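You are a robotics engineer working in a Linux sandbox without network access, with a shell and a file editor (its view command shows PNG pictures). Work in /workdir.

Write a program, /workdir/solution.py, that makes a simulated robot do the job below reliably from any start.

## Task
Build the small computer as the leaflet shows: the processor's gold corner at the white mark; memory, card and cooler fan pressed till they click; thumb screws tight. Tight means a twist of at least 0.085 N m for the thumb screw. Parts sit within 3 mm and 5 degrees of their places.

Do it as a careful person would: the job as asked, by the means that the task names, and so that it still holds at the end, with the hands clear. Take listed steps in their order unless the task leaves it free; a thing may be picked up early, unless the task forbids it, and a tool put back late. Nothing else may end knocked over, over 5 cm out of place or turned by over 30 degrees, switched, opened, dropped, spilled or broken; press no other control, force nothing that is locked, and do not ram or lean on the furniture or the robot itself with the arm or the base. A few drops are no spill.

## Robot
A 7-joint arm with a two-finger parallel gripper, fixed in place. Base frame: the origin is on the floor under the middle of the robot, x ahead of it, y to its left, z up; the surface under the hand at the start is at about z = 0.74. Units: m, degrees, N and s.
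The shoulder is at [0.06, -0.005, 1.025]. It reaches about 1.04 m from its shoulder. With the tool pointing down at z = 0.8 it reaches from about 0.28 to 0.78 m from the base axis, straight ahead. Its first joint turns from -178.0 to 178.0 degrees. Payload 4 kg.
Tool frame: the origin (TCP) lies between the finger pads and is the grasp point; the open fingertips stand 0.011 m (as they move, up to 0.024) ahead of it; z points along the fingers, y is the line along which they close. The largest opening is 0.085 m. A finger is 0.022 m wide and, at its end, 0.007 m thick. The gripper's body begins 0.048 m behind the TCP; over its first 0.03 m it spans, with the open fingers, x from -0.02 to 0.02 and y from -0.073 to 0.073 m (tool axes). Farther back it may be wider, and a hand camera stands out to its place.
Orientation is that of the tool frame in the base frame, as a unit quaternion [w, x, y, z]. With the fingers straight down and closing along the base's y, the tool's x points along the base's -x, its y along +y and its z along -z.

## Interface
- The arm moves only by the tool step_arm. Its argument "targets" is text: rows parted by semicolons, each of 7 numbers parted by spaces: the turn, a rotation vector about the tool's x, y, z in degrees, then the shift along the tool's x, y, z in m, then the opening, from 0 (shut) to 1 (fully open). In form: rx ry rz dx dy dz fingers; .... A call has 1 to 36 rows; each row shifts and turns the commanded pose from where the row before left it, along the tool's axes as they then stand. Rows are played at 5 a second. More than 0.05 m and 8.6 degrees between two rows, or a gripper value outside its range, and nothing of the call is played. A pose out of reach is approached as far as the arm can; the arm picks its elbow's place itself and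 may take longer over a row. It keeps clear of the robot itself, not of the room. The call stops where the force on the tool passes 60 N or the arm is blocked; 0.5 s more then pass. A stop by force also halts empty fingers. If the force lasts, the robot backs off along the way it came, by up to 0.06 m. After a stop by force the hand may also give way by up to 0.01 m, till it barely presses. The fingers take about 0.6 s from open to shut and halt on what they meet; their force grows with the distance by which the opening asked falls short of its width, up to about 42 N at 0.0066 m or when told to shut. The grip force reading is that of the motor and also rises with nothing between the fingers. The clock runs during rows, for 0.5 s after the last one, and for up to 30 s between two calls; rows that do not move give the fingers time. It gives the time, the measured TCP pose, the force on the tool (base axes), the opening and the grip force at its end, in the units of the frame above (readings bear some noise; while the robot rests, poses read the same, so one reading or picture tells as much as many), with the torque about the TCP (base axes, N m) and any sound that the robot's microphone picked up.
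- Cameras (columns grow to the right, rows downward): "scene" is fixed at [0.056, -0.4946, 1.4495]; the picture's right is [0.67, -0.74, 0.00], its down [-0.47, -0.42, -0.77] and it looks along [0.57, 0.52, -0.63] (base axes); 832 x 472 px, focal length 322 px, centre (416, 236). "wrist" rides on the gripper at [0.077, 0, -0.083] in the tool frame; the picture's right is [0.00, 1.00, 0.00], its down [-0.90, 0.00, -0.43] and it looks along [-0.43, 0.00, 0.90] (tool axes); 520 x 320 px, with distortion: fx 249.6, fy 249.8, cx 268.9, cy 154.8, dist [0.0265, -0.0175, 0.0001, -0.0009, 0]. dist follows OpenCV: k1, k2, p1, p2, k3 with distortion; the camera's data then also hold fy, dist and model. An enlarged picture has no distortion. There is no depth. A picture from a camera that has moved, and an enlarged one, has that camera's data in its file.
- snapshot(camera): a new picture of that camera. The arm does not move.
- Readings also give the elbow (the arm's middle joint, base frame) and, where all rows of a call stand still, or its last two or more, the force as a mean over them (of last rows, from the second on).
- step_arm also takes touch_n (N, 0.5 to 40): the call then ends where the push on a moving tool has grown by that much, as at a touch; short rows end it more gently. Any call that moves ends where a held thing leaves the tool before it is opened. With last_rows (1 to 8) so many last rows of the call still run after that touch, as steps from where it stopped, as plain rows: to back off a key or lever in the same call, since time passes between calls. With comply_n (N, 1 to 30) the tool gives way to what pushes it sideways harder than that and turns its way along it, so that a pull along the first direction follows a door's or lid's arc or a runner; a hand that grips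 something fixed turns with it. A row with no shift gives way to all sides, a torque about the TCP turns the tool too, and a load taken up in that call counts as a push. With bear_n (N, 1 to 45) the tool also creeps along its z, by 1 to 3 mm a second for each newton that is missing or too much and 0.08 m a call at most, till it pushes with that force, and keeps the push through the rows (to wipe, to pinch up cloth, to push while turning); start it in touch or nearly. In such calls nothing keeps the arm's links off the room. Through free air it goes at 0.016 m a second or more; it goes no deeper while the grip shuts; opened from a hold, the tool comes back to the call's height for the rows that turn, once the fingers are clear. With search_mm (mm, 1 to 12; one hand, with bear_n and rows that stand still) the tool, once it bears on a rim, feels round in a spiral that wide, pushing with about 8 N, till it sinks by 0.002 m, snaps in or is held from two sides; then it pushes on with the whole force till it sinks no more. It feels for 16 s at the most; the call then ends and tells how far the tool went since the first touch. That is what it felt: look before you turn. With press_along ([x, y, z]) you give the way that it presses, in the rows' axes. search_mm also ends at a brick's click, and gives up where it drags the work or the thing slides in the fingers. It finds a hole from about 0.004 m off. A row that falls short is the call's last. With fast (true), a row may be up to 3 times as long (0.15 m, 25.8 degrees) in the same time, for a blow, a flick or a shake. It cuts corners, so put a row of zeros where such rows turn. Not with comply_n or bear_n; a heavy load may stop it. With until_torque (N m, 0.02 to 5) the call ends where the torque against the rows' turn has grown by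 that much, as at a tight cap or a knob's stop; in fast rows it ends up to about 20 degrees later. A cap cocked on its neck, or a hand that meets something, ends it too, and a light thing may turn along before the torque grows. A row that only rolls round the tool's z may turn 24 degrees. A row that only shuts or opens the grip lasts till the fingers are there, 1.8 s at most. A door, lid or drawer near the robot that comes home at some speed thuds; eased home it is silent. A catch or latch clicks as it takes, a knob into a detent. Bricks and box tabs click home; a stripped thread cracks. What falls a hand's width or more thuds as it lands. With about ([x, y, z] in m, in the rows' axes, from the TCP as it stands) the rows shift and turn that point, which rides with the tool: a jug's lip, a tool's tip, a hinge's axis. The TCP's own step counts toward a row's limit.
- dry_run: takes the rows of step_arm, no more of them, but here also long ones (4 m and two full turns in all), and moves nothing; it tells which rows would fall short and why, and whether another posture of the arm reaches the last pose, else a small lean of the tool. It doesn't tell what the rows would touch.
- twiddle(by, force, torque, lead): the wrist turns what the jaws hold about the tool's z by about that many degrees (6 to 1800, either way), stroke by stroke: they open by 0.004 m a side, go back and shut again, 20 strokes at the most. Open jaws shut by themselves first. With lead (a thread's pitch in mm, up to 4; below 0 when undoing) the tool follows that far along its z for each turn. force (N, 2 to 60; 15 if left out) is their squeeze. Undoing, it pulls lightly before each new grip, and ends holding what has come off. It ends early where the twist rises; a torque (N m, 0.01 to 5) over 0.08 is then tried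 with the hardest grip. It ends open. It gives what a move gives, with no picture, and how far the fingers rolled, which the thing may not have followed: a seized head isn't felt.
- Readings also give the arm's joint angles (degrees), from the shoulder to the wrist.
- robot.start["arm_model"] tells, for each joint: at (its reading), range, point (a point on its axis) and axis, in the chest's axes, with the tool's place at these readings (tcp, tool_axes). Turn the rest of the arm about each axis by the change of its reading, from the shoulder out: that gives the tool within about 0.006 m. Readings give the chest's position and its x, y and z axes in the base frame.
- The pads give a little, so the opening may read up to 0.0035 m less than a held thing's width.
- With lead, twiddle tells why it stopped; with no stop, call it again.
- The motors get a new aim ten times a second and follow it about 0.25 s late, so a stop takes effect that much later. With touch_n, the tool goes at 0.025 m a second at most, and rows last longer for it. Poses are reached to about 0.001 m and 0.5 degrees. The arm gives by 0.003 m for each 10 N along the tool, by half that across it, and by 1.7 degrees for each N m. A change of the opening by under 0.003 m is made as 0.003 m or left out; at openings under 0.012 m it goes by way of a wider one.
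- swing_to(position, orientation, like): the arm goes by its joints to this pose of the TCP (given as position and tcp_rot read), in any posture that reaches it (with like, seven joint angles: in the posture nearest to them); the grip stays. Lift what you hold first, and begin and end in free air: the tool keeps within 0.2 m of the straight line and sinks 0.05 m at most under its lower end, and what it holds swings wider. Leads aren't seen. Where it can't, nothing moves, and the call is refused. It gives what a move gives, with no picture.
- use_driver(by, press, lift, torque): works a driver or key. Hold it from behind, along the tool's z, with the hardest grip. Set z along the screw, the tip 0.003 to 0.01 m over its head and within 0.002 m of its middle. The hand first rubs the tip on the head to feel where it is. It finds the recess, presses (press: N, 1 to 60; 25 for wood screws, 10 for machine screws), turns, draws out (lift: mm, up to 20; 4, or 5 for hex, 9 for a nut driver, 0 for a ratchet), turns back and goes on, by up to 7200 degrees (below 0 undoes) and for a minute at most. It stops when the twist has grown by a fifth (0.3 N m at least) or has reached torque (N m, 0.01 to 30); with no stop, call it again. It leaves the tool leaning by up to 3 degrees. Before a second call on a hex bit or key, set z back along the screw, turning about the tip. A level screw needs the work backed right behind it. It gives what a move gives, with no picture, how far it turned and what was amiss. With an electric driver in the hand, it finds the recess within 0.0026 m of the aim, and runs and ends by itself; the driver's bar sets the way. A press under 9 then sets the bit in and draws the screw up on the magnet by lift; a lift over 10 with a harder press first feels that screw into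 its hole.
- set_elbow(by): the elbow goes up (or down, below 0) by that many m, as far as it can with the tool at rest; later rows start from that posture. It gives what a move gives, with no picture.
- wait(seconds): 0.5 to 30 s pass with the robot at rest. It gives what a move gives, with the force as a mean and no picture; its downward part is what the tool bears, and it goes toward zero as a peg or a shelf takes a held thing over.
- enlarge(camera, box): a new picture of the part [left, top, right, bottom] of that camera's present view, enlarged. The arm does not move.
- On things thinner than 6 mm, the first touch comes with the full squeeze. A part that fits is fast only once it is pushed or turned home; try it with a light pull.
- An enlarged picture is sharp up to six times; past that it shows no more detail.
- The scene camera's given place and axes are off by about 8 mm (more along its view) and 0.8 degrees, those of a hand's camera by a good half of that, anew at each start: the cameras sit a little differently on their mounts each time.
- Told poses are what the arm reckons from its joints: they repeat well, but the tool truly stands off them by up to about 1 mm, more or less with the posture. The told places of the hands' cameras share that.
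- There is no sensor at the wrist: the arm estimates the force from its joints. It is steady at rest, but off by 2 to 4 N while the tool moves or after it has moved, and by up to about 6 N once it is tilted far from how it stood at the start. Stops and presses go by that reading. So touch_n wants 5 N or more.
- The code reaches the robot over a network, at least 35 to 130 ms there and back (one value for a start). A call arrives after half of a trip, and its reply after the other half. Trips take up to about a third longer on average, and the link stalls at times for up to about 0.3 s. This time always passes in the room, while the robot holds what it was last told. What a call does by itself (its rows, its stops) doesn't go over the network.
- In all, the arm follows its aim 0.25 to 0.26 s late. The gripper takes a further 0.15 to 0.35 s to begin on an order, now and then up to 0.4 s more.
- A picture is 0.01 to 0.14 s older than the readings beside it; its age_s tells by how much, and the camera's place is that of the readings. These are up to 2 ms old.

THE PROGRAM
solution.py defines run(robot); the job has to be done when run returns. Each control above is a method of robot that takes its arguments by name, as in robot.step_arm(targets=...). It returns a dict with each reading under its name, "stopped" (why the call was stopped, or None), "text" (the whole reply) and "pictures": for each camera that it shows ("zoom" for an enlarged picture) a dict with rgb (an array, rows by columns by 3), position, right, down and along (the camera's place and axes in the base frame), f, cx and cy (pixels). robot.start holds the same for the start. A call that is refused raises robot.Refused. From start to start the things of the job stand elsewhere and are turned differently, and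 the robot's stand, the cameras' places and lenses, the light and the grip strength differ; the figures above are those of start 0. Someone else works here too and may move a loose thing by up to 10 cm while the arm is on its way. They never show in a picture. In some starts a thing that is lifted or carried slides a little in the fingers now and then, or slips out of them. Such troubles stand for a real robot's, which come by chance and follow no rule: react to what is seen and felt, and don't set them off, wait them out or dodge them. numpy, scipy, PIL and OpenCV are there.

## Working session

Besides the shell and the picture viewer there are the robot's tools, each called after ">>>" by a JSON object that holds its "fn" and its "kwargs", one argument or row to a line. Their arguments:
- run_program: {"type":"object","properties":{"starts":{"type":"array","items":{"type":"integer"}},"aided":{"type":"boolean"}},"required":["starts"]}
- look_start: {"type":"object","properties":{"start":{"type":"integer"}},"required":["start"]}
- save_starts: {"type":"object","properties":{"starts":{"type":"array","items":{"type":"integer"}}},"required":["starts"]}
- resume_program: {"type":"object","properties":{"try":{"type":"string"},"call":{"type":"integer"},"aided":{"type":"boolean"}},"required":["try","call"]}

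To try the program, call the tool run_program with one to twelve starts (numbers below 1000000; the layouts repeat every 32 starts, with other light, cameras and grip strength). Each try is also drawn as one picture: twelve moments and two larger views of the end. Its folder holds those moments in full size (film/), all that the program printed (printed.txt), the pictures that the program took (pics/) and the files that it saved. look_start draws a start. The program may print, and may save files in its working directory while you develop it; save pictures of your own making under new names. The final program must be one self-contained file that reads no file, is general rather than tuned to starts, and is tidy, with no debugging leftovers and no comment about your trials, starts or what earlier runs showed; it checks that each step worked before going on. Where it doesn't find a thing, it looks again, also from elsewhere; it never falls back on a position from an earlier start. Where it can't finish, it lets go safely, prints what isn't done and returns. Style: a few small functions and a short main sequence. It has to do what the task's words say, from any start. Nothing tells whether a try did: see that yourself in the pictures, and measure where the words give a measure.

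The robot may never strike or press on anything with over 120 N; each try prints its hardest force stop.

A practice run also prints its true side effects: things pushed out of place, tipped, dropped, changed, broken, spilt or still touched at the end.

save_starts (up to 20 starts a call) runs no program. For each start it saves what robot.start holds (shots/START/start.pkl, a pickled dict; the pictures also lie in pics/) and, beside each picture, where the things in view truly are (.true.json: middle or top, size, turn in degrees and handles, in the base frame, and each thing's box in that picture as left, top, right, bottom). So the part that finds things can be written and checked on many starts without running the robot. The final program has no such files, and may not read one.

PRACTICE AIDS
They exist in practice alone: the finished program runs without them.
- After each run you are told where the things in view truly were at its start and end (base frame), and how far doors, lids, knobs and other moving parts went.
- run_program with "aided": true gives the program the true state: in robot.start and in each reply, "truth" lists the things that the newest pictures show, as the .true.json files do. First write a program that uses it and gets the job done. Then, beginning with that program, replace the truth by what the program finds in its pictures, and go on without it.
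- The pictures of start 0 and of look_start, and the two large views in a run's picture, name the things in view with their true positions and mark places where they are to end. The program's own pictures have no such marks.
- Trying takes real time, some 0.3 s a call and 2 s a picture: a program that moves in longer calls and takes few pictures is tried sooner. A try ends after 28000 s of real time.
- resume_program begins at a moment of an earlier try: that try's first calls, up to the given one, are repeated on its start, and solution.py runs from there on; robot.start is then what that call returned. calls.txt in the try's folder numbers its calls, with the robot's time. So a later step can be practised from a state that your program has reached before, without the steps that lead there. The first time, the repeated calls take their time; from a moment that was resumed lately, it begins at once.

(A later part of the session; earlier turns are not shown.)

```bash
cd /workdir; cat dev/wrap.py | cut -c1-220; cat dev/e8.py | cut -c1-220; cat dev/cl.sh dev/sub.py dev/fs.sh; find runs -type f | sed 's/.*\///' | sed 's/[0-9]\+/N/g' | sort | uniq -c | sort -rn | head; find runs -name calls.txt | sort | tail -3
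```

```text
# ======== DEV ONLY ========
import os, sys, time, pickle, traceback, inspect as _insp, json
np.set_printoptions(suppress=True, linewidth=220, precision=2)
cv2.setNumThreads(1)
_L = {'f': None, 'n': 0, 'pic': 0, 'truth': {}, 't': 0}
_dbg = []
def note(*a):
    if _L['f'] is None: _L['f'] = open('log.txt', 'w')
    print(*[np.round(x, 2) if isinstance(x, (float, np.ndarray, np.floating)) else x for x in a], file=_L['f'], flush=True)
_fit = fit
def fit(pictures, solids, pose, spread, around=(), pivot=None):
    t = time.process_time(); q, m = _fit(pictures, solids, pose, spread, around, pivot); who = _insp.stack(0)[1].function
    if who.startswith('<'): who = _insp.stack(0)[2].function
    if who == 'refit': who = _insp.stack(0)[3].function + ('*' if spread[0] > 10 else '')
    _L['pic'] += 1
    if who != 'best_pose': note('   fit#%d' % _L['pic'], who, 'd', offsets(inv(pose) @ q), 'm', m, 'cpu %.1f' % (time.process_time() - t))
    if who not in ('survey', 'confirm', 'sight_pads', 'best_pose'):
        ims, pks = [], []; tup = lambda S: [tuple(s) for s in S]
        for p in pictures:
            l = outline(p, solids, q, around, 6); im = p.rgb[..., ::-1].astype(np.uint8).copy()
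            if len(l.points):
                uv = p.pixels(moved(inv(p.pose) @ q, l.points)); g, w = edge_gaps(l, uv, 1.2)
                for u, k in zip(uv, w): cv2.circle(im, (int(u[0] * 16), int(u[1] * 16)), 13, (0, 255, 0) if k > .4 else (255, 0, 255), -1, cv2.LINE_AA, 4)
            ims.append(cv2.resize(im, (520, 320))); pk = dict(p.__dict__); pk['rgb'] = p.rgb.astype(np.uint8); pk['blockers'] = [(tup(S), w) for S, w in p.blockers]; pks.append(pk)
        os.makedirs('fits', exist_ok=True); cv2.imwrite('fits/%03d.jpg' % _L['pic'], np.hstack(ims))
        pickle.dump((pks, tup(solids), pose, spread, [(tup(S), w) for S, w in around], q, m), open('fits/%03d.pkl' % _L['pic'], 'wb'))
    return q, m
_ce = colour_errors
def colour_errors(*a):
    e = _ce(*a); note('   colour_errors', e); return e
_pg = plan_move
def plan_move(bench, step, lot, seat, moves):
    t = time.process_time(); p = _pg(bench, step, lot, seat, moves)
    if p.step is None: note('   plan NONE'); return p
    h = p.step.host
    note('   plan', h if isinstance(h, str) else ('STAND' if h.stand else 'TABLE', p.step.place[2, :3].round(1)), 'hold', p.hold[:3, 3], p.hold[:3, 2], 'lean %.0f %.0f' % (lean_of(lot.pose @ seat @ p.hold), lean_of(bench
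NAMES={'mainboard':'small mainboard','power unit':'slim power unit','memory':'blue memory module','thumb screw':'thumb screw','cooler fan':'cooler fan','processor':'new processor','cage':'twin drive cage','drive':'small 
def _pk(p):
    d = dict(p.__dict__); d['rgb'] = p.rgb.astype(np.uint8); d['blockers'] = [([tuple(s) for s in S], w) for S, w in p.blockers]; return d
def _true(name, near):
    for n in sorted(_L['truth'], reverse=True)[:6]:
        c = [t for t in _L['truth'][n] if t['name'] == NAMES[name]]
        if c: return sorted(c, key=lambda t: (t['tilt'] < 5 and any(norm(1000 * np.array(t['centre']) - q) < 6 for q in _L.get('known', ())), norm(1000 * np.array(t['centre'][:2]) - near[:2])))[0]
def _draw(p, solids, q, around=()):
    l = outline(p, solids, q, around, 5); im = p.rgb[..., ::-1].astype(np.uint8).copy()
    if len(l.points):
        uv = p.pixels(moved(inv(p.pose) @ q, l.points)); g, w = edge_gaps(l, uv, 1.2)
        for u, k in zip(uv, w): cv2.circle(im, (int(u[0] * 16), int(u[1] * 16)), 13, (0, 255, 0) if k > .4 else (255, 0, 255), -1, cv2.LINE_AA, 4)
    return cv2.resize(im, (520, 320))
def _dump(bench, name, wide, close, pose, match):
    S = KINDS[name].solids; c = moved(pose, extent(S).mean(0)); _L['dump'] = _L.get('dump', 0) + 1; t = _true(name, c)
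    note('   FOUND', _L['dump'], name, moved(inv(bench.case), c).round(0), 'up', pose[2, :3].round(2), 'm', match, t and ('true off', (1000 * np.array(t['centre']) - c).round(1), 'tilt', t['tilt'], round(np.degrees(np.ar
    cv2.imwrite('found%02d.jpg' % _L['dump'], np.hstack([_draw(p, S, pose, bench.things()[:-1]) for p in close[:2]]))
    pickle.dump(dict(name=name, lost=bench.lost, wide=[_pk(p) for p in wide], near=[_pk(p) for p in close], truth=t, case=bench.case, pose=pose, things=[([tuple(s) for s in S], w) for S, w in bench.things()]), open('lost
_fl = find_lost
def find_lost(bench, name):
    _save(bench, _L['k'] - 1, 'find%02d.pkl' % (_L.get('dump', 0) + 1)); note('   SEARCH', _L.get('dump', 0) + 1, 'after call', _L['n']); return _fl(bench, name)
class Spy:
    def __init__(s, robot): s.robot = robot; s.start = robot.start; s.Refused = robot.Refused
    def __getattr__(s, name):
        def call(**k):
            who = [f.function for f in _insp.stack(0)[2:8]]
            r = getattr(s.robot, name)(**k); _L['n'] += 1
            for t in r.get('truth') or []: _L['truth'].setdefault(_L['n'], []).append({a: b for a, b in t.items() if 'box' not in a})
            if 'position' in r:
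                _L['t'] = r.get('time', _L['t']); extra = {a: b for a, b in k.items() if a not in ('targets', 'position', 'orientation', 'like', 'press_along')}
                odd = [l for l in r['text'].split('\n') if not l.split(':')[0] in ('time', 'position', 'tcp_rot', 'wrist_force', 'moment', 'gripper_width', 'grasp_force', 'joint angles', 'elbow', 'chest position', 'chest
                note('  c%d' % _L['n'], '%.0fs' % _L['t'], name if name != 'step_arm' else '<'.join(w for w in who[1:4]), len(k.get('targets', '').split(';')), extra or '', 1000 * np.array(r['position']), 'F', r['wrist_f
            return r
        return call
def _save(bench, k, file=None):
    a = bench.arm
    pickle.dump(dict(k=k, n=_L['n'], camera=a.camera, mount=a.mount, lens=a.lens, opening=a.opening,
                     bench={key: v for key, v in bench.__dict__.items() if key not in ('arm', 'built', 'lots', 'load')}, lots=[(l.name, l.pose, l.seats, not l.loose) for l in bench.lots], built=[(n, p) for n, _, p in ben
_prepare, _install = prepare, install
def prepare(robot):
    if CFG.get('resume'):
        st = pickle.load(open(CFG['resume'], 'rb')); a = Arm.__new__(Arm); a.robot, a.clicked = robot, False
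        a.read(robot.wait(seconds=0.5)); a.camera, a.mount, a.lens, a.opening = st['camera'], st['mount'], st['lens'], st['opening']
        bench = Bench(a, None); bench.lots = []
        for n, p, seats, kit in st['lots']: l = Lot(n, p, None if kit or 'lost' not in st['bench'] else seats); l.seats = seats; bench.lots.append(l)
        bench.__dict__.update(st['bench']); bench.case[2, 3] = FLOOR_Z; bench.built = [(n, CASE if n == 'case' else KINDS[n].solids, p) for n, p in st['built']]
        _L['n'] += st['n']; del STEPS[:st['k']]; _L['k'] = st['k']
    else:
        bench = _prepare(robot); _L['k'] = 0
        note('mount', offsets(bench.arm.mount), 'case', offsets(bench.case), 'leaflet', offsets(inv(bench.case) @ bench.leaflet))
        for l in bench.lots: note('  lot', l.name, None if l.pose is None else offsets(l.pose)[[0, 1, 5]])
    if 'count' in CFG: del STEPS[CFG['count']:]
    return bench
def install(bench, step):
    if _L['k'] in CFG.get('skip', ()): _L['k'] += 1; return
    _L['name'] = step.name; _save(bench, _L['k']); note('== step', _L['k'], step.name, 'after call', _L['n'], 'cpu %.0f' % time.process_time()); _L['k'] += 1
    r = _install(bench, step); _save(bench, _L['k']); return r
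_run = run
def run(robot):
    t = time.time(); note('keys', list(robot.start))
    try: _run(Spy(robot))
    except Exception as e:
        note(traceback.format_exc()); print('EXC', repr(e), 'step', _L.get('k'))
    note('END real %.0f cpu %.0f' % (time.time() - t, time.process_time())); pickle.dump(_L['truth'], open('truth.pkl', 'wb'))
# practice drops with recovery: the first carry of the chosen steps lets go on the way
_ins8, _inst8, _tig8 = insert, install, tighten
_L['dropped'] = []
class Practice(Exception): pass
def insert(bench, step):
    arm = bench.arm; k0 = _L['k'] - 1
    if k0 in CFG.get('drop', ()) and _L['dropped'].count(k0) < CFG.get('times', 1) and isinstance(step.host, str):
        _L['dropped'].append(k0); rng = np.random.default_rng(int(arm.lens['f'] * 1000) + CFG.get('seed', 0) + 77 * k0 + 1000 * len(_L['dropped']))
        poses = arm.path(bench.route(raised(bench.goal(step) @ inv(bench.held), step.entry + 20))); n = len(poses)
        k = int(rng.integers(1, max(n - 5, 2))); rows = [offsets(inv(a) @ b) for a, b in zip(poses, poses[1:])]
        tilt = np.r_[0, 0, 0, rng.normal() * 3, rng.normal() * 3, 0]
        arm.play(rows[:k - 1] + [rows[k - 1] + tilt * (norm(tilt) + norm(rows[k - 1][3:]) < 8)])
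        arm.opening = min(arm.width + 14, FULL_OPENING); arm.play(rows[k:k + 4] + [STILL] * 2)
        note('TROUBLE practice drop at row', k, 'of', n); raise Practice()
    return _ins8(bench, step)
def tighten(bench, step):
    if CFG.get('tight'): return _tig8(bench, step)
    bench.arm.call('twiddle', by=200, force=15, lead=1.0); return True
def install(bench, step):
    k = _L['k']
    if step.host not in [n for n, _, _ in bench.built] or step.name == 'heatsink' and 'processor' not in [n for n, _, _ in bench.built]: _L['k'] += 1; return
    try: return _inst8(bench, step)
    except Practice:
        _L['k'] = k; bench.lost, bench.load = bench.arm.tool @ bench.held, []
        with suppress(Trouble): let_go(bench); find_case_again(bench)
        return install(bench, step)
    except Trouble as t:
        note('GAVE UP', k, repr(t)); print('gave up', k, step.name); bench.lost = None; bench.load = []; bench.lots = [l for l in bench.lots if not l.loose]
_fl8 = find_lost
def find_lost(bench, name):
    if _L.get('nf', (0, 0))[0] == _L['k'] and _L['nf'][1] >= 3: raise Trouble('not searched again')
    try: _fl8(bench, name); _L['nf'] = (0, 0)
    except Trouble: _L['nf'] = (_L['k'], (_L['nf'][1] if _L.get('nf', (0, 0))[0] == _L['k'] else 0) + 1); raise
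_L['nf'] = (0, 0)
#!/bin/bash
# cl.sh RUN from to [width]: calls in a range
awk -v a=$2 -v b=$3 '/^  c[0-9]+ /{n=substr($1,2)+0} n>=a && n<=b' runs/$1/log.txt | sed -e 's/mean force: \[[^]]*\] *|* *//' -e 's/|* *stops so far.*//' -e 's/joints allow a turn about the tool.s z of: \[[^]]*\]//g' -e 's/j3,7 \[[^]]*\]//' -e 's/the force on the tool changed by as much as was asked.*/TOUCH/g' -e 's/| stopped in.*//' -e 's/ M \[[^]]*\]//' -e 's/ cpu [0-9.]*$//' -e "s/<install//g;s/<move_part//;s/<build_in//" -e 's/-0\. /0 /g;s/-0\.\]/0]/g' -e 's/  */ /g;s/,//g' -e "s/{'touch_n': \([0-9]*\)}/t\1/" | cut -c1-${4:-135}
def sub(f,a,b,n=1):
    f=f if '/' in f else [g for g in __import__('glob').glob('/workdir/src/*.py') if g.split('/')[-1].startswith(f+'_')][0]
    s=open(f).read(); assert a in s,(f,a); open(f,'w').write(s.replace(a,b) if n==0 else s.replace(a,b,n))
def between(f,a,z,b):
    f=f if '/' in f else [g for g in __import__('glob').glob('/workdir/src/*.py') if g.split('/')[-1].startswith(f+'_')][0]
    s=open(f).read(); i=s.index(a); j=s.index(z,i+1); open(f,'w').write(s[:i]+b+s[j:])
#!/bin/bash
# fs.sh RUNPREFIX: unusual stops
for f in runs/$1*/log.txt; do grep "STOP" $f | grep -v -e "as much as was asked" -e "left the tool" -e "torque asked" | sed -e 's/j3,7 \[[^]]*\]//' -e 's/M \[[^]]*\]//' -e 's/joints allow.*//' -e 's/  */ /g' -e "s|^|$(echo $f | sed 's/.*start//;s/.log.txt//')|" | cut -c1-${2:-230}; done
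   8259 N.jpg
   6824 N.pkl
    737 stateN.pkl
    267 foundN.jpg
    247 findN.pkl
    158 lostN.pkl
     93 solution.py
     93 printed.txt
     93 film.png
     93 calls.txt
runs/033_start5/calls.txt
runs/033_start6/calls.txt
runs/033_start8/calls.txt
```

```bash
cd /workdir; cp src/* tmp/src_055/; cat src/b_models.py | sed -n '1,155p' | cut -c1-190
```

```text
# ---------------------------------------------------------------- the parts

TABLE = np.array([160.0, 165.0, 155.0])
GREEN, LEAF, MINT, TEAL = (52, 82, 52), (80, 132, 88), (82, 158, 108), (120, 139, 137)
BLUE, AZURE, PURPLE, RED, PINK = (55, 76, 130), (58, 97, 165), (145, 100, 143), (182, 62, 53), (148, 86, 77)
YELLOW, GOLD, BRASS, BRONZE = (245, 205, 70), (200, 175, 100), (205, 165, 65), (105, 85, 48)
BLACK, DARK, SHADED, STEEL, GREY = (50, 48, 45), (94, 93, 92), (135, 130, 120), (160, 150, 135), (165, 166, 164)
SLATE, SILVER, CREAM, WHITE, GLARE = (140, 143, 146), (200, 197, 190), (205, 192, 168), (232, 227, 217), (400, 390, 370)
BOTH = (-1, 1)
SIDEWAYS = frame(rx=90) @ frame(ry=90)


def guides(x, y, a, b, along_a, along_b, height, colour):
    """Four angles, 3 thick, round the corners of a rectangle with half sides a and b."""
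    return [solid for i in BOTH for j in BOTH for solid in (
        box(x + i * a, x + i * (a + 3), y + j * (b + 3), y + j * (b - along_b), 0, height, colour),
        box(x + i * a, x + i * (a - along_a), y + j * b, y + j * (b + 3), 0, height, colour))]


def funnel(pose, inner, outer, length, height, chamfer, colour):
    """Two walls along the pose's x, bevelled towards the gap between them."""
    shape = [(inner, 0), (outer, 0), (outer, height), (inner + chamfer, height), (inner, height - chamfer)]
    return [solid for turn in (0, 180)
            for solid in placed([prism(shape, -length, length, colour)], pose @ frame(rz=turn) @ SIDEWAYS)]


def slot(pose, length, post_height, colour):
    return [*funnel(pose, 1, 3.65, length, 7.4, 1.2, colour),
            *funnel(pose @ frame(rz=90), length, length + 3.6, 3.65, post_height, 1.55, CREAM)]


SCREW_HOLES = ((-145, -67.5), (9, 53.5), (53, -40))
CASE_PINS = ((10, -68.5), (-145, 86.5))
CASE = [
    box(-158, 158, -99, 99, -2.7, 0, GREY), box(-158, 158, 96, 99, 0, 62, GREY), box(-158, 158, -99, -96, 0, 16, GREY),
    *(box(side * 155, side * 158, -99, 99, 0, 16, GREY) for side in BOTH),
    *(disc(x, y, 5, 0, 8, BRASS, 6) for x, y in SCREW_HOLES + CASE_PINS),
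    *(disc(x, y, 2.1, 0, 8.02, BLACK, 6) for x, y in SCREW_HOLES),
    *(disc(x, y, 2, 0, 12.6, BRASS, 10) for x, y in CASE_PINS),
    disc(-68, 9.5, 6, 0, 8, BLACK), *(box(33, 73, y, y + 8, 0, 8, GREY) for y in (-6, 74)),
    *guides(53, 38, 21.6, 54.6, 11, 11, 15.5, GREY), *guides(121, 22, 28.6, 70.6, 12, 12, 10.5, GREY),
    *guides(53, -80, 30.6, 8.1, 8, 8.1, 24, BLACK)]

BOARD = [
    box(-85, 85, -85, 85, -1.6, 0, GREEN), prism([(-17.1, -13.1), (-0.8, -13.1), (-17.1, 3.3)], 0, 0.02, WHITE),
    *(disc(x, y, radius, 0, z, colour) for x, y in ((-77, 77), (77, 44), (-77, -77), (78, -78))
      for radius, z, colour in ((5.1, 0.02, GOLD), (2.5, 0.04, DARK))),
    *(box(x0, x1, 65, 84, 0, z, colour) for x0, x1, z, colour in (
        (-49, -33, 26, STEEL), (-30, -14, 16, STEEL), (-10, 22, 13, BLUE), (26, 42, 26, STEEL), (47, 60, 22, PINK))),
    *(disc(x, y, 3.2, 0, 7.5, WHITE, 12) for x, y in (
        *((-14 + 9 * k, 55) for k in range(6)), (-44, 46), (-44, 29), (-44, 20), (62, -12), (62, -21))),
    *(box(-50.05 + 3.73 * k, -48.35 + 3.73 * k, -20, 4, 0, 20, BLACK) for k in range(7)),
    box(-9, 37, -5, 41, 0, 2.9, BLACK), box(-2.9, 30.9, 1.1, 34.9, 0, 3, BRONZE), box(8.8, 19.2, 10.8, 25.2, 0, 3.1, BLACK),
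    *(disc(x, 18, 2, 0, 18.4, STEEL, 10) for x in (-20, 48)), box(72.2, 81.8, -25.6, 17.6, 0, 11, CREAM),
    *slot(frame(6, -38), 66.95, 12.9, BLUE), *slot(frame(6, -60), 66.95, 12.9, BLUE), *slot(frame(-68, 36, rz=90), 22.6, 8.9, CREAM)]

SCREW = [disc(0, 0, 6.95, 18.1, 30, RED), disc(0, 0, 4.5, 7.9, 18.1, RED), disc(0, 0, 2.05, 1, 7.9, STEEL, 10)]
PROCESSOR = [box(-18.9, 18.9, -18.8, 18.8, 0, 1.2, GREEN), box(-16.75, 16.75, -9.05, 9.05, 0, 1.8, CREAM),
             box(-14.8, 14.8, -15.3, 15.3, 0, 4.2, CREAM), prism([(-14.1, -14.45), (-3, -14.45), (-14.1, -3.3)], 0, 4.22, YELLOW),
             box(-17, 17, -17, 17, -0.02, 1, BRONZE), box(-5.2, 5.2, -7.2, 7.2, -0.04, 1, BLACK)]
HEATSINK = [box(-27, 27, -27, 27, 0, 4, DARK), box(-40.7, 40.7, -6.9, 6.9, 0, 2.8, SILVER),
            *(box(-27, 27, 6.5 * k - 1.05, 6.5 * k + 1.05, 0, 28, SILVER) for k in range(-4, 5)),
            *(disc(side * 34, 0, 2.8, 0, 2.82, DARK) for side in BOTH),
            *(disc(side * 20, side * 20, 1.9, 20, 31.6, CREAM, 10) for side in BOTH)]
COOLER = [box(-25, 25, -25, 25, 0, 15, BLACK), disc(0, 0, 9.2, 0, 15.2, MINT)]
CARD = [box(-0.75, 0.75, -44, 44, 8, 48, LEAF), box(0, 0.77, -26, 18, 35.7, 43.8, WHITE),
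        box(-0.75, 0.75, -24, 20, 0, 9, LEAF), box(-0.77, 0.77, -23.3, 19.2, 0.1, 4.2, GOLD),
        box(0, 13, 24, 44, 12, 27, STEEL), box(0, 5, -38, -16, 12, 29.8, BLACK), box(0, 2.9, 2, 16, 14, 23.8, BLACK)]
MEMORY = [box(-66.6, 66.6, -0.68, 0.68, 0, 30, GREEN), box(-62.1, 62.1, -2.5, 2.5, 9, 31, AZURE),
          box(-56, -10, -2.52, 0, 13, 27.3, WHITE), box(-64.6, 64.6, -0.7, 0.7, 0.2, 3.4, GOLD)]
POWER = [box(-27.9, 27.9, -69.9, 69.9, 0, 42, SILVER), box(-22, 22, -62.2, -30.1, 0, 42.02, YELLOW),
         box(-22, 22, -24.2, 16.1, 0, 42.02, WHITE), *(box(-20, 20, 26.1 + 6 * k, 29.1 + 6 * k, 0, 42.02, BLACK) for k in range(7))]
CAGE = [box(-20.9, 20.9, -53.9, 53.9, 0, 2, TEAL), box(-20.9, 20.9, -53.9, 53.9, 1, 3, BLACK),
        box(-9, 9, -87.3, -53, 0, 2, TEAL), disc(0, -78, 2.8, -0.02, 2.02, GREY),
        *funnel(frame(), 50.8, 54.1, 17.9, 46, 1.55, TEAL),
        *(wall for x in (-12.5, 12.5) for wall in funnel(frame(x, rz=90), 5.35, 8.55, 54.05, 46, 1.55, TEAL)),
        *(box(side * 21, side * 21.1, 12 * k - 42.1, 12 * k - 37.1, 13.8, 35.9, BLACK) for side in BOTH for k in range(7))]
DRIVE = [box(-4.63, 4.63, -49.8, 49.8, 0.3, 70, BLACK), box(0, 4.65, -48.2, 48.2, 2, 69.3, GREY),
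         box(0, 4.67, -35, 35, 8, 50, WHITE), box(0, 4.67, -35, 35, 50, 63.5, PURPLE),
         box(-3.3, -1, -49.82, 0, 16, 50, GOLD)]
FAN = placed([box(-30, 30, -30, 30, -7.5, 7.5, WHITE), disc(0, 0, 28, -7.52, 7.52, SHADED),
              *(strut for side in BOTH for strut in placed([box(-28, 28, -1.5, 1.5, -7.53, 0, WHITE)], frame(rz=45 * side))),
              disc(0, 0, 12, -7.54, 7.54, WHITE), disc(0, 0, 11, 0, 7.56, SLATE)], frame(z=30, rx=90))
LEAFLET = placed([box(-210, 210, 0, 3, 0, 297, GLARE)], frame(y=-96, z=2, rx=-27))
LEAFLET_SPACE = placed([prism([(-100, 0), (97, 0), (42, 270)], -212, 212, WHITE)], SIDEWAYS)
TABLE_TOP = [box(-620, 700, -250, 500, -40, -8, TABLE)]
SURROUNDINGS = [box(-900, -600, -600, 900, -8, 900, WHITE), box(690, 900, -250, 900, -8, 300, WHITE)]

# The fingers may close on a handle, a box, across the named axes, reaching down its sides by one of the depths.
Handle = namedtuple("Handle", "bounds across depths")
# A part lies on the table turned by one of its sides. On its stand it waits in the seats, whose slots also take it
# in other poses. Which way round it is shows best from the heading called front.
Kind = namedtuple("Kind", "solids handles sides symmetry stand seats slots front", defaults=(1, [], [frame()], [], None))
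UP, OVER = [frame()], [frame(ry=180)]
ON_X, ON_Y = ([frame(ry=90 * side) for side in BOTH], [frame(rx=90 * side) for side in BOTH])
KINDS = {
    "mainboard": Kind(BOARD, [Handle((-50, -26, -20, 4, 0, 20), "xy", (16, 11))], UP, 1,
                      [box(-62, 62, -62, 62, 0, 14, DARK)], [frame(z=15.6)], UP),
    "power unit": Kind(POWER, [Handle((-28, 28, -70, 70, 0, 42), "xz", (24, 17))], UP + ON_X + ON_Y + OVER),
    "memory": Kind(MEMORY, [Handle((-62, 62, -2.5, 2.5, 9, 31), "y", (14, 11)), Handle((-62, 62, -0.68, 0.68, 0, 9), "y", (8,)),
                            Handle((-62, 62, -2.5, 2.5, 0, 31), "z", (4.5,))], ON_Y, 1,
                   [box(-55, 55, -30, 30, 0, 13, DARK), *(box(-55, 55, y - 0.9, y + 0.9, 5, 13.02, BLACK) for y in (-16, 16))],
                   [frame(y=y, z=5) for y in (-16, 16)], UP + [frame(z=70.6, ry=3) @ side @ frame(z=-15.5) for side in ON_X], 90),
    "thumb screw": Kind(SCREW, [Handle((-7, 7, -7, 7, 18, 30), "y", (9, 12.5)), Handle((-7, 7, -7, 7, 0.5, 30), "z", (11,))],
                        [frame(z=7, ry=90), frame(z=7, ry=127.5)] + OVER, 12,
                        [box(-60, 60, -18, 18, 0, 16, DARK)], [frame(x=x, z=8) for x in (-42, 0, 42)], UP),
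    "cooler fan": Kind(COOLER, [Handle((-25, 25, -25, 25, 0, 15), "yz", (11,))], UP + OVER + ON_X[:1], 4),
    "processor": Kind(PROCESSOR, [Handle((-14.8, 14.8, -15.4, 15.4, 1.2, 4.2), "y", (2.8,)),
                                  Handle((-14.8, 14.8, -15.4, 15.4, 1.8, 4.2), "x", (2.2,)),
                                  Handle((-18.8, 18.8, -18.8, 18.8, 0, 1.2), "yx", (3.8,))],
                      UP + OVER + [frame(rx=75) @ frame(rz=turn) for turn in range(0, 360, 90)], 1,
                      [box(-25, 25, -25, 25, 0, 3.2, DARK), box(-12, 12, -12, 12, 0, 14, DARK)], [frame(z=14)], UP),
    "cage": Kind(CAGE, [Handle((-21, 21, -54, 54, 0, 46), "xz", (22, 15))], UP + ON_X + ON_Y[:1] + OVER),
    "drive": Kind(DRIVE, [Handle((-4.7, 4.7, -50, 50, 0, 70), "x", (18, 13, 9, 7)), Handle((-4.7, 4.7, -50, 50, 0, 70), "z", (8.5,))],
                  ON_X + UP + ON_Y, 1, [box(-31, 31, -40, 40, 0, 23, DARK)], [frame(x=x, z=5) for x in (-17, 17)],
                  UP + [frame(z=49.8) @ side @ frame(z=-35) for side in ON_Y], 0),
    "heatsink": Kind(HEATSINK, [Handle((-27, 27, -27, 27, 0, 28), "yxz", (16,))], UP + ON_Y[:1] + OVER, 2),
    "case fan": Kind(FAN, [Handle((-30, 30, -7.5, 7.5, 0, 60), "yxz", (20, 13))], UP + ON_Y + ON_X + OVER, front=90),
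    "card": Kind(CARD, [Handle((-0.75, 0.75, -44, 44, 8, 48), "x", (15, 11)), Handle((0.75, 13, 24, 44, 12, 27), "yz", (11, 8)),
                        Handle((-0.75, 0.75, -24, 20, 0, 48), "z", (6,))], ON_X, 1,
                 [box(-14, 14, -25, 35, 0, 12, DARK), box(-0.9, 0.9, -25, 35, 5, 12.02, BLACK)],
                 [frame(y=-0.5, z=4.8, ry=2.2)], [frame(ry=-2.2), frame(ry=-2.2) @ frame(0, 29, 45.2, rx=90)], 0)}

# A part goes to its place on its host. It meets guides at the entry height above that place. Below the seated
# height it only waits for its fastening; for the snug length before that, it goes on only under a push.
Step = namedtuple("Step", "name host place entry seated fastening snug", defaults=(None, 0))
STEPS = [
    Step("mainboard", "case", frame(-67.5, 9.4, 9.6), 8, 2.6),
    Step("thumb screw", "case", frame(*SCREW_HOLES[0], 1.6), 9, 7.2, "screw"),
    Step("thumb screw", "case", frame(*SCREW_HOLES[1], 1.6), 9, 7.2, "screw"),
    Step("processor", "mainboard", frame(14, 18, 3), 4, 2.6),
    Step("heatsink", "mainboard", frame(14, 18, 7.1), 15, 5),
    Step("cooler fan", "heatsink", frame(0, 0, 28), 6.5, 4, "click"),
    Step("card", "mainboard", frame(-68, 38, 2.2), 7, 3.6, "click"),
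    Step("memory", "mainboard", frame(6, -38, 2.2), 11, 6.8, "click", 3.7),
    Step("memory", "mainboard", frame(6, -60, 2.2), 11, 6.8, "click", 3.7),
    Step("power unit", "case", frame(121, 22, 0), 13, 5),
    Step("cage", "case", frame(53, 38, 8), 10, 4),
    Step("thumb screw", "case", frame(*SCREW_HOLES[2], 2), 9, 7.2, "screw"),
    Step("case fan", "case", frame(53, -80, 0), 26, 8),
    Step("drive", "cage", frame(-12.5, 0, 3), 43, 8),
    Step("drive", "cage", frame(12.5, 0, 3), 43, 8)]


def turns_of(name):
    """The turns that leave a part as it was."""
    return [frame(rz=turn) for turn in range(0, 360, 360 // KINDS[name].symmetry)]


def lying(name, side):
    """The part over the origin, turned by the side and lifted by its shift off the plane z = 0."""
    low, high = extent(KINDS[name].solids, side)
    return frame(*-(low + high)[:2] / 2, side[2, 3] - low[2]) @ side
```

```bash
cd /workdir; cat > solution.py <<'E'
def run(robot):
    print({k: robot.start.get(k) for k in ("time", "position", "gripper_width")})
    r = robot.wait(seconds=0.5)
    print({k: r.get(k) for k in ("time", "position", "tcp_rot", "gripper_width")})
    for camera in ("wrist", "scene"):
        r = robot.snapshot(camera=camera)
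        print([(t["name"], t["centre"], t["yaw"], t["tilt"]) for t in r["truth"] if "cage" in t["name"] or "power" in t["name"]])
E
```

```text
(no output)
```

>>> {"fn": "resume_program", "kwargs": {
  "try": "055_start223",
  "call": 420,
  "aided": true
}}

```text
start 223: the program ran to its end; ended at 1097 s after 3 calls; force stops 0; side effects: mini cage is still touched; picture: runs/056_start223/film.png
truly, at the start (base frame, m): small mainboard middle [0.285, 0.661, 0.768], turned -40.0 degrees; new processor middle [0.22, 0.388, 0.756], turned -51.0 degrees; small heatsink middle [0.18, 0.492, 0.757], turned 148.0 degrees; slim power unit middle [0.619, 0.253, 0.761], turned -49.0 degrees; twin drive cage middle [0.712, 0.209, 0.763], turned -31.0 degrees; small hard drive middle [0.805, 0.195, 0.78], turned -59.0 degrees; small hard drive middle [0.823, 0.166, 0.78], turned -59.0 degrees; white case fan middle [0.702, 0.377, 0.77], turned 133.0 degrees; thumb screw middle [0.282, 0.322, 0.763], turned -38.0 degrees; thumb screw middle [0.315, 0.296, 0.763], turned -38.0 degrees; thumb screw middle [0.348, 0.269, 0.763], turned -38.0 degrees; cooler fan middle [0.057, 0.656, 0.747], turned -158.0 degrees; blue memory module middle [0.535, 0.114, 0.76], turned -66.0 degrees; blue memory module middle [0.565, 0.127, 0.76], turned -66.0 degrees; network card middle [0.426, 0.159, 0.769], turned -33.0 degrees; screw stand middle [0.315, 0.296, 0.748], turned -38.0 degrees
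truly, at the end (base frame, m): small mainboard middle [0.427, 0.463, 0.77], turned -45.0 degrees; small heatsink middle [0.449, 0.466, 0.782], turned 135.0 degrees; slim power unit middle [0.569, 0.338, 0.769], turned -45.0 degrees; twin drive cage middle [0.75, 0.257, 0.763], turned -32.0 degrees; small hard drive middle [0.805, 0.195, 0.78], turned -59.0 degrees; small hard drive middle [0.823, 0.166, 0.78], turned -59.0 degrees; white case fan middle [0.702, 0.377, 0.77], turned 133.0 degrees; thumb screw middle [0.512, 0.439, 0.765], turned -64.0 degrees; thumb screw middle [0.318, 0.462, 0.765], turned -30.0 degrees; thumb screw middle [0.348, 0.27, 0.763], turned -38.0 degrees; cooler fan middle [0.449, 0.466, 0.801], turned 136.0 degrees; blue memory module middle [0.404, 0.431, 0.775], turned -45.0 degrees; blue memory module middle [0.389, 0.416, 0.775], turned -45.0 degrees; network card middle [0.41, 0.533, 0.784], turned -45.0 degrees; drive stand middle [0.814, 0.181, 0.751], turned 31.0 degrees; memory stand middle [0.55, 0.12, 0.746], turned -66.0 degrees
{'time': 1095.0, 'position': [0.7397, 0.2433, 0.7867], 'gripper_width': 0.042}
{'time': 1096.1, 'position': [0.7398, 0.2433, 0.7867], 'tcp_rot': [0.058, -0.487, 0.871, 0.032], 'gripper_width': 0.042}
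[('slim power unit', [0.569, 0.338, 0.769], -45.0, 0), ('twin drive cage', [0.75, 0.257, 0.763], -32.0, 0)]
[('slim power unit', [0.569, 0.338, 0.769], -45.0, 0), ('twin drive cage', [0.75, 0.257, 0.763], -32.0, 0)]
```

```bash
cd /workdir; ls runs/056_start223 runs/056_start223/pics runs/056_start223/film | head -40; wc -l runs/056_start223/calls.txt; tail -22 runs/056_start223/calls.txt | cut -c1-150
```

```text
runs/056_start223:
calls.txt
film
film.png
pics
printed.txt
solution.py

runs/056_start223/film:
00_0s.png
01_24s.png
02_45s.png
03_77s.png
04_100s.png
05_130s.png
06_301s.png
07_448s.png
08_631s.png
09_779s.png
10_964s.png
11_1097s.png

runs/056_start223/pics:
466_wrist.json
466_wrist.png
467_scene.json
467_scene.png
423 runs/056_start223/calls.txt
402 1055.8 s step_arm
403 1058.5 s step_arm
404 1059.8 s step_arm
405 1061.8 s step_arm
406 1063.4 s step_arm
407 1065.5 s step_arm
408 1067.1 s step_arm
409 1071.6 s step_arm
410 1071.7 s enlarge
411 1075.1 s step_arm
412 1075.3 s enlarge
413 1085.1 s step_arm
414 1085.2 s enlarge
415 1086.7 s step_arm
416 1089.4 s step_arm
417 1090.6 s step_arm
418 1091.9 s step_arm
419 1093.1 s step_arm
420 1095.0 s step_arm
421 1096.1 s wait
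422 1096.3 s snapshot
423 1096.5 s snapshot
```

```bash
cd /workdir; cat src/c_vision.py | cut -c1-190
```

```text
# ---------------------------------------------------------------- measuring in pictures

def camera_pose(data):
    pose = frame(*1000 * np.array(data["position"]))
    pose[:3, :3] = Rotation.from_matrix(np.c_[data["right"], data["down"], data["along"]]).as_matrix()
    return pose


class Picture:
    """An undistorted picture, with the camera's pose as told and as corrected by its mount."""

    def __init__(self, data, mount, blockers=()):
        self.rgb = data["rgb"].astype(np.float32)
        self.focal, self.centre = data["f"], np.array([data["cx"], data["cy"]]) - 0.5
        self.told = camera_pose(data)
        self.pose, self.blockers = self.told @ mount, list(blockers)

    def pixels(self, points):
        """Where points, given in the camera's frame, appear."""
        return self.centre + self.focal * points[..., :2] / np.maximum(points[..., 2:], 1.0)

    def rays(self, pixels):
        return np.c_[(pixels - self.centre) / self.focal, np.ones(len(pixels))]

    def inside(self, pixels, margin):
        return ((pixels > margin) & (pixels < np.array(self.rgb.shape[1::-1]) - 1 - margin)).all(-1)


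def sampled(image, pixels):
    pixels = pixels.astype(np.float32)
    return cv2.remap(image, pixels[..., 0], pixels[..., 1], cv2.INTER_LINEAR, borderMode=cv2.BORDER_REPLICATE)


def plain_view(camera, radius):
    """An empty picture from this camera pose that just takes in a ball round the origin."""
    return Picture(dict(rgb=np.zeros((400, 400, 3)), f=190 * norm(camera[:3, 3]) / radius, cx=200, cy=200, position=camera[:3, 3] / 1000,
                        right=camera[:3, 0], down=camera[:3, 1], along=camera[:3, 2]), frame())


def shading(normals):
    return 0.7 + 0.3 * normals[..., 2:]


def trace(things, camera, rays):
    """Depth, shaded colour and normal of what each ray meets first among (solids, pose) pairs."""
    depth, colour, normal = np.full(len(rays), np.inf), np.tile(TABLE, (len(rays), 1)), np.zeros((len(rays), 3))
    for solids, pose in things:
        eye = inv(pose) @ camera
        along = rays @ eye[:3, :3].T
        for solid in solids:
            slope = along @ solid.normals.T + 1e-12
            reach = (solid.limits - solid.normals @ eye[:3, 3]) / slope
            entries = np.where(slope < 0, reach, -np.inf)
            entry = entries.max(1)
            hit = (entry > 0) & (entry < depth) & (entry < np.where(slope > 0, reach, np.inf).min(1))
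            depth[hit] = entry[hit]
            normal[hit] = solid.normals[entries[hit].argmax(1)] @ pose[:3, :3].T
            colour[hit] = solid.colour * shading(normal[hit])
    return depth, colour, normal


Outline = namedtuple("Outline", "picture points across contrast")


def outline(picture, solids, pose, around=(), spacing=7.0):
    """Points on the edges that a part shows, with the direction and colour step across each."""
    view = inv(picture.pose) @ pose
    starts, ends = (np.concatenate([getattr(s, end) for s in solids]) for end in ("starts", "ends"))
    span = picture.pixels(moved(view, ends)) - picture.pixels(moved(view, starts))
    length = norm(span, axis=1) + 1e-6
    count = np.minimum(np.diff(np.floor(np.cumsum(np.r_[0, length]) / spacing)), 150).astype(int)
    edge = np.repeat(np.arange(len(count)), count)
    share = (np.arange(len(edge)) - np.repeat(np.cumsum(count) - count, count) + 0.5) / count[edge]
    points = starts[edge] + (ends - starts)[edge] * share[:, None]
    across = (span[:, ::-1] * [1, -1] / length[:, None])[edge]
    seen = moved(view, points)
    pixels = picture.pixels(seen)
    things = [(solids, pose), *around]
    keep = np.flatnonzero(picture.inside(pixels, 4))
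    keep = keep[trace(things + picture.blockers, picture.pose, picture.rays(pixels[keep]))[0] > seen[keep, 2] - 0.2]
    (_, left, facing), (_, right, other) = (
        trace(things, picture.pose, picture.rays(pixels[keep] + side * across[keep])) for side in (-1.2, 1.2))
    step = np.log(right / left)
    shows = (norm(step, axis=1) > 0.1) | (norm(facing - other, axis=1) > 0.7)
    contrast = (right - left) / (norm(right - left, axis=1)[:, None] + 1e-6) * (norm(step, axis=1) > 0.75)[:, None]
    return Outline(picture, points[keep][shows], across[keep][shows], contrast[shows])


def edge_strength(step, contrast):
    """How strong a colour step is; where the model foretells its sign, only that sign counts."""
    return np.where(contrast.any(-1), np.maximum((step * contrast).sum(-1), 0), norm(step, axis=-1))


def edge_scores(line, pixels, blur):
    """For each row of candidate pixels, the summed evidence that the outline lies there."""
    image = line.picture.rgb
    smooth = cv2.GaussianBlur(image, (0, 0), blur)
    ahead, behind = (sampled(smooth, pixels + side * blur * line.across) for side in (1, -1))
    strength = edge_strength(ahead - behind, line.contrast.astype(np.float32)) / ((ahead + behind).mean(-1) + 40)
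    return (strength / (strength + 0.12)).sum(1)


def edge_gaps(line, pixels, reach):
    """How far across the outline the best edge near each point lies, and how much it counts."""
    steps = np.arange(-np.ceil(2 * reach) - 1.5, np.ceil(2 * reach) + 2)
    smooth = cv2.GaussianBlur(line.picture.rgb, (0, 0), 0.7)
    path = pixels[:, None] + steps[:, None] * line.across[:, None]
    profile = np.mean([sampled(smooth, path + k * line.across[:, None, ::-1] * [1, -1]) for k in (-1.5, 0, 1.5)], 0)
    strength = edge_strength(np.diff(profile, axis=1), line.contrast[:, None])
    before, middle, after = strength[:, :-2], strength[:, 1:-1], strength[:, 2:]
    gaps = steps[1:-2] + 0.5 + 0.5 * (before - after) / np.minimum(before - 2 * middle + after, -1e-6)
    clear = middle / (profile[:, 1:-2].mean(-1) + 40)
    weight = (middle > before) * (middle >= after) * clear ** 2 / (clear ** 2 + 0.03 ** 2) * np.exp(-(gaps / reach) ** 2)
    best = (np.arange(len(pixels)), weight.argmax(1))
    return np.where(weight[best] > 0, gaps[best], 0), weight[best]


def rates(project, values):
    """The change of projected pixels for each of the values."""
    here = project(values)
    return np.stack([(project(values + 0.01 * unit) - here) / 0.01 for unit in np.eye(len(values))], -1)


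def refine(lines, projections, spread, reaches=(3, 2, 1.5, 1.2, 1.2)):
    """Values, with the prior spread given, that bring the outlines onto edges; and the share that matches."""
    values = np.zeros(len(spread))
    for reach in reaches:
        matrix = np.diag(1 / np.maximum(spread, 1e-4) ** 2)
        pull, weights = -matrix @ values, []
        for line, project in zip(lines, projections):
            gaps, weight = edge_gaps(line, project(values), reach)
            rate = np.einsum("nij,ni->nj", rates(project, values), line.across)
            matrix += rate.T @ (rate * weight[:, None])
            pull += rate.T @ (gaps * weight)
            weights.append(weight)
        values = values + np.linalg.solve(matrix, pull)
    return values, np.mean(np.concatenate(weights))


def search(lines, projections, spread):
    """The values within the spread that score best, by ever finer random sampling."""
    zero, random = np.zeros(len(spread)), np.random.default_rng(0)
    linear = [(project(zero), rates(project, zero)) for project in projections]
    swing = max(np.sqrt(((rate * spread) ** 2).sum((1, 2)).mean()) for _, rate in linear)
    best, scale = zero[None], 1.0
    while scale == 1.0 or scale * swing > 3:
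        count = 1500 if scale == 1.0 else 500
        tries = np.r_[best, best[random.integers(len(best), size=count)]
                      + random.uniform(-1, 1, (count, len(spread))) * spread * scale]
        tries = np.clip(tries, -1.3 * spread, 1.3 * spread)
        scores = 0
        for line, (pixels, rate) in zip(lines, linear):
            few = slice(None, None, 1 + len(pixels) // 300)
            thin = Outline(line.picture, *(part[few] for part in line[1:]))
            scores += few.step * edge_scores(thin, pixels[few] + np.einsum("nij,kj->kni", rate[few], tries),
                                             max(1.0, scale * swing / 10))
        best, scale = tries[np.argsort(-scores)[:12]], scale / 2.5
    return best[0]


def fit(pictures, solids, pose, spread, around=(), pivot=None):
    """The pose of a part near the given one, and the share of its edges that the pictures confirm.

    The spread tells how far off the pose may be along and about the axes of the pivot, by default level ones.
    """
    if pivot is None:
        pivot = frame(*extent(solids, pose).mean(0), rz=yaw_of(pose))
    spread, inner = np.array(spread, float), inv(pivot) @ pose
    solids = placed(solids, inner)
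    for stage in ("wide", "narrow", "fine"):
        lines = [line for line in (outline(p, solids, pivot, around) for p in pictures) if len(line.points) > 8]
        if not lines:
            return pose, 0.0
        projections = [lambda values, line=line, view=inv(line.picture.pose) @ pivot:
                       line.picture.pixels(moved(view @ frame(*values), line.points)) for line in lines]
        if stage == "fine":
            values, match = refine(lines, projections, np.minimum(spread, 1.0))
        else:
            values = search(lines, projections, spread if stage == "wide" else spread / 5)
        pivot = pivot @ frame(*values)
    return pivot @ inner, match


def refit(pictures, solids, pose, around=()):
    """Like fit, for a thing on the table that is about where it was unless the pictures clearly show it pushed away."""
    near = fit(pictures, solids, pose, [2, 2, 1, 0, 0, 0.5], around)
    far = fit(pictures, solids, pose, [30, 30, 0.5, 0, 0, 15], around) if near[1] < 0.48 else near
    return far if far[1] > max(near[1] + 0.1, 0.5) else near


def calibrate(sightings, mount):
    """Where the camera truly sits on the hand, from (picture, solids, pose, fixed) sightings of one thing and the pads."""
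    marks = []
    for picture, solids, pose, fixed in sightings:
        points = outline(picture, solids, pose, spacing=40).points
        marks.append((picture, points, picture.pixels(moved(inv(picture.pose) @ pose, points)), pose if fixed is None else fixed))
    loose = [k for k, sighting in enumerate(sightings) if sighting[3] is None]

    def misses(values):
        camera, shifts = mount @ frame(*values[:6]), values[12:].reshape(-1, 6)
        poses = {k: marks[loose[0]][3] @ frame(*values[6:12]) @ frame(*shift) for k, shift in zip(loose, shifts)}
        errors = [(picture.pixels(moved(inv(picture.told @ camera) @ poses.get(k, pose), points)) - pixels).ravel()
                  * 5 / np.sqrt(len(points)) for k, (picture, points, pixels, pose) in enumerate(marks)]
        level = (marks[loose[0]][3] @ frame(*values[6:12]))[:2, 2] / 0.001
        return np.concatenate([*errors, (shifts / [0.3, 0.3, 0.3, 0.05, 0.05, 0.05]).ravel(), level])

    return mount @ frame(*least_squares(misses, np.zeros(12 + 6 * len(loose)), loss="soft_l1").x[:6])
```

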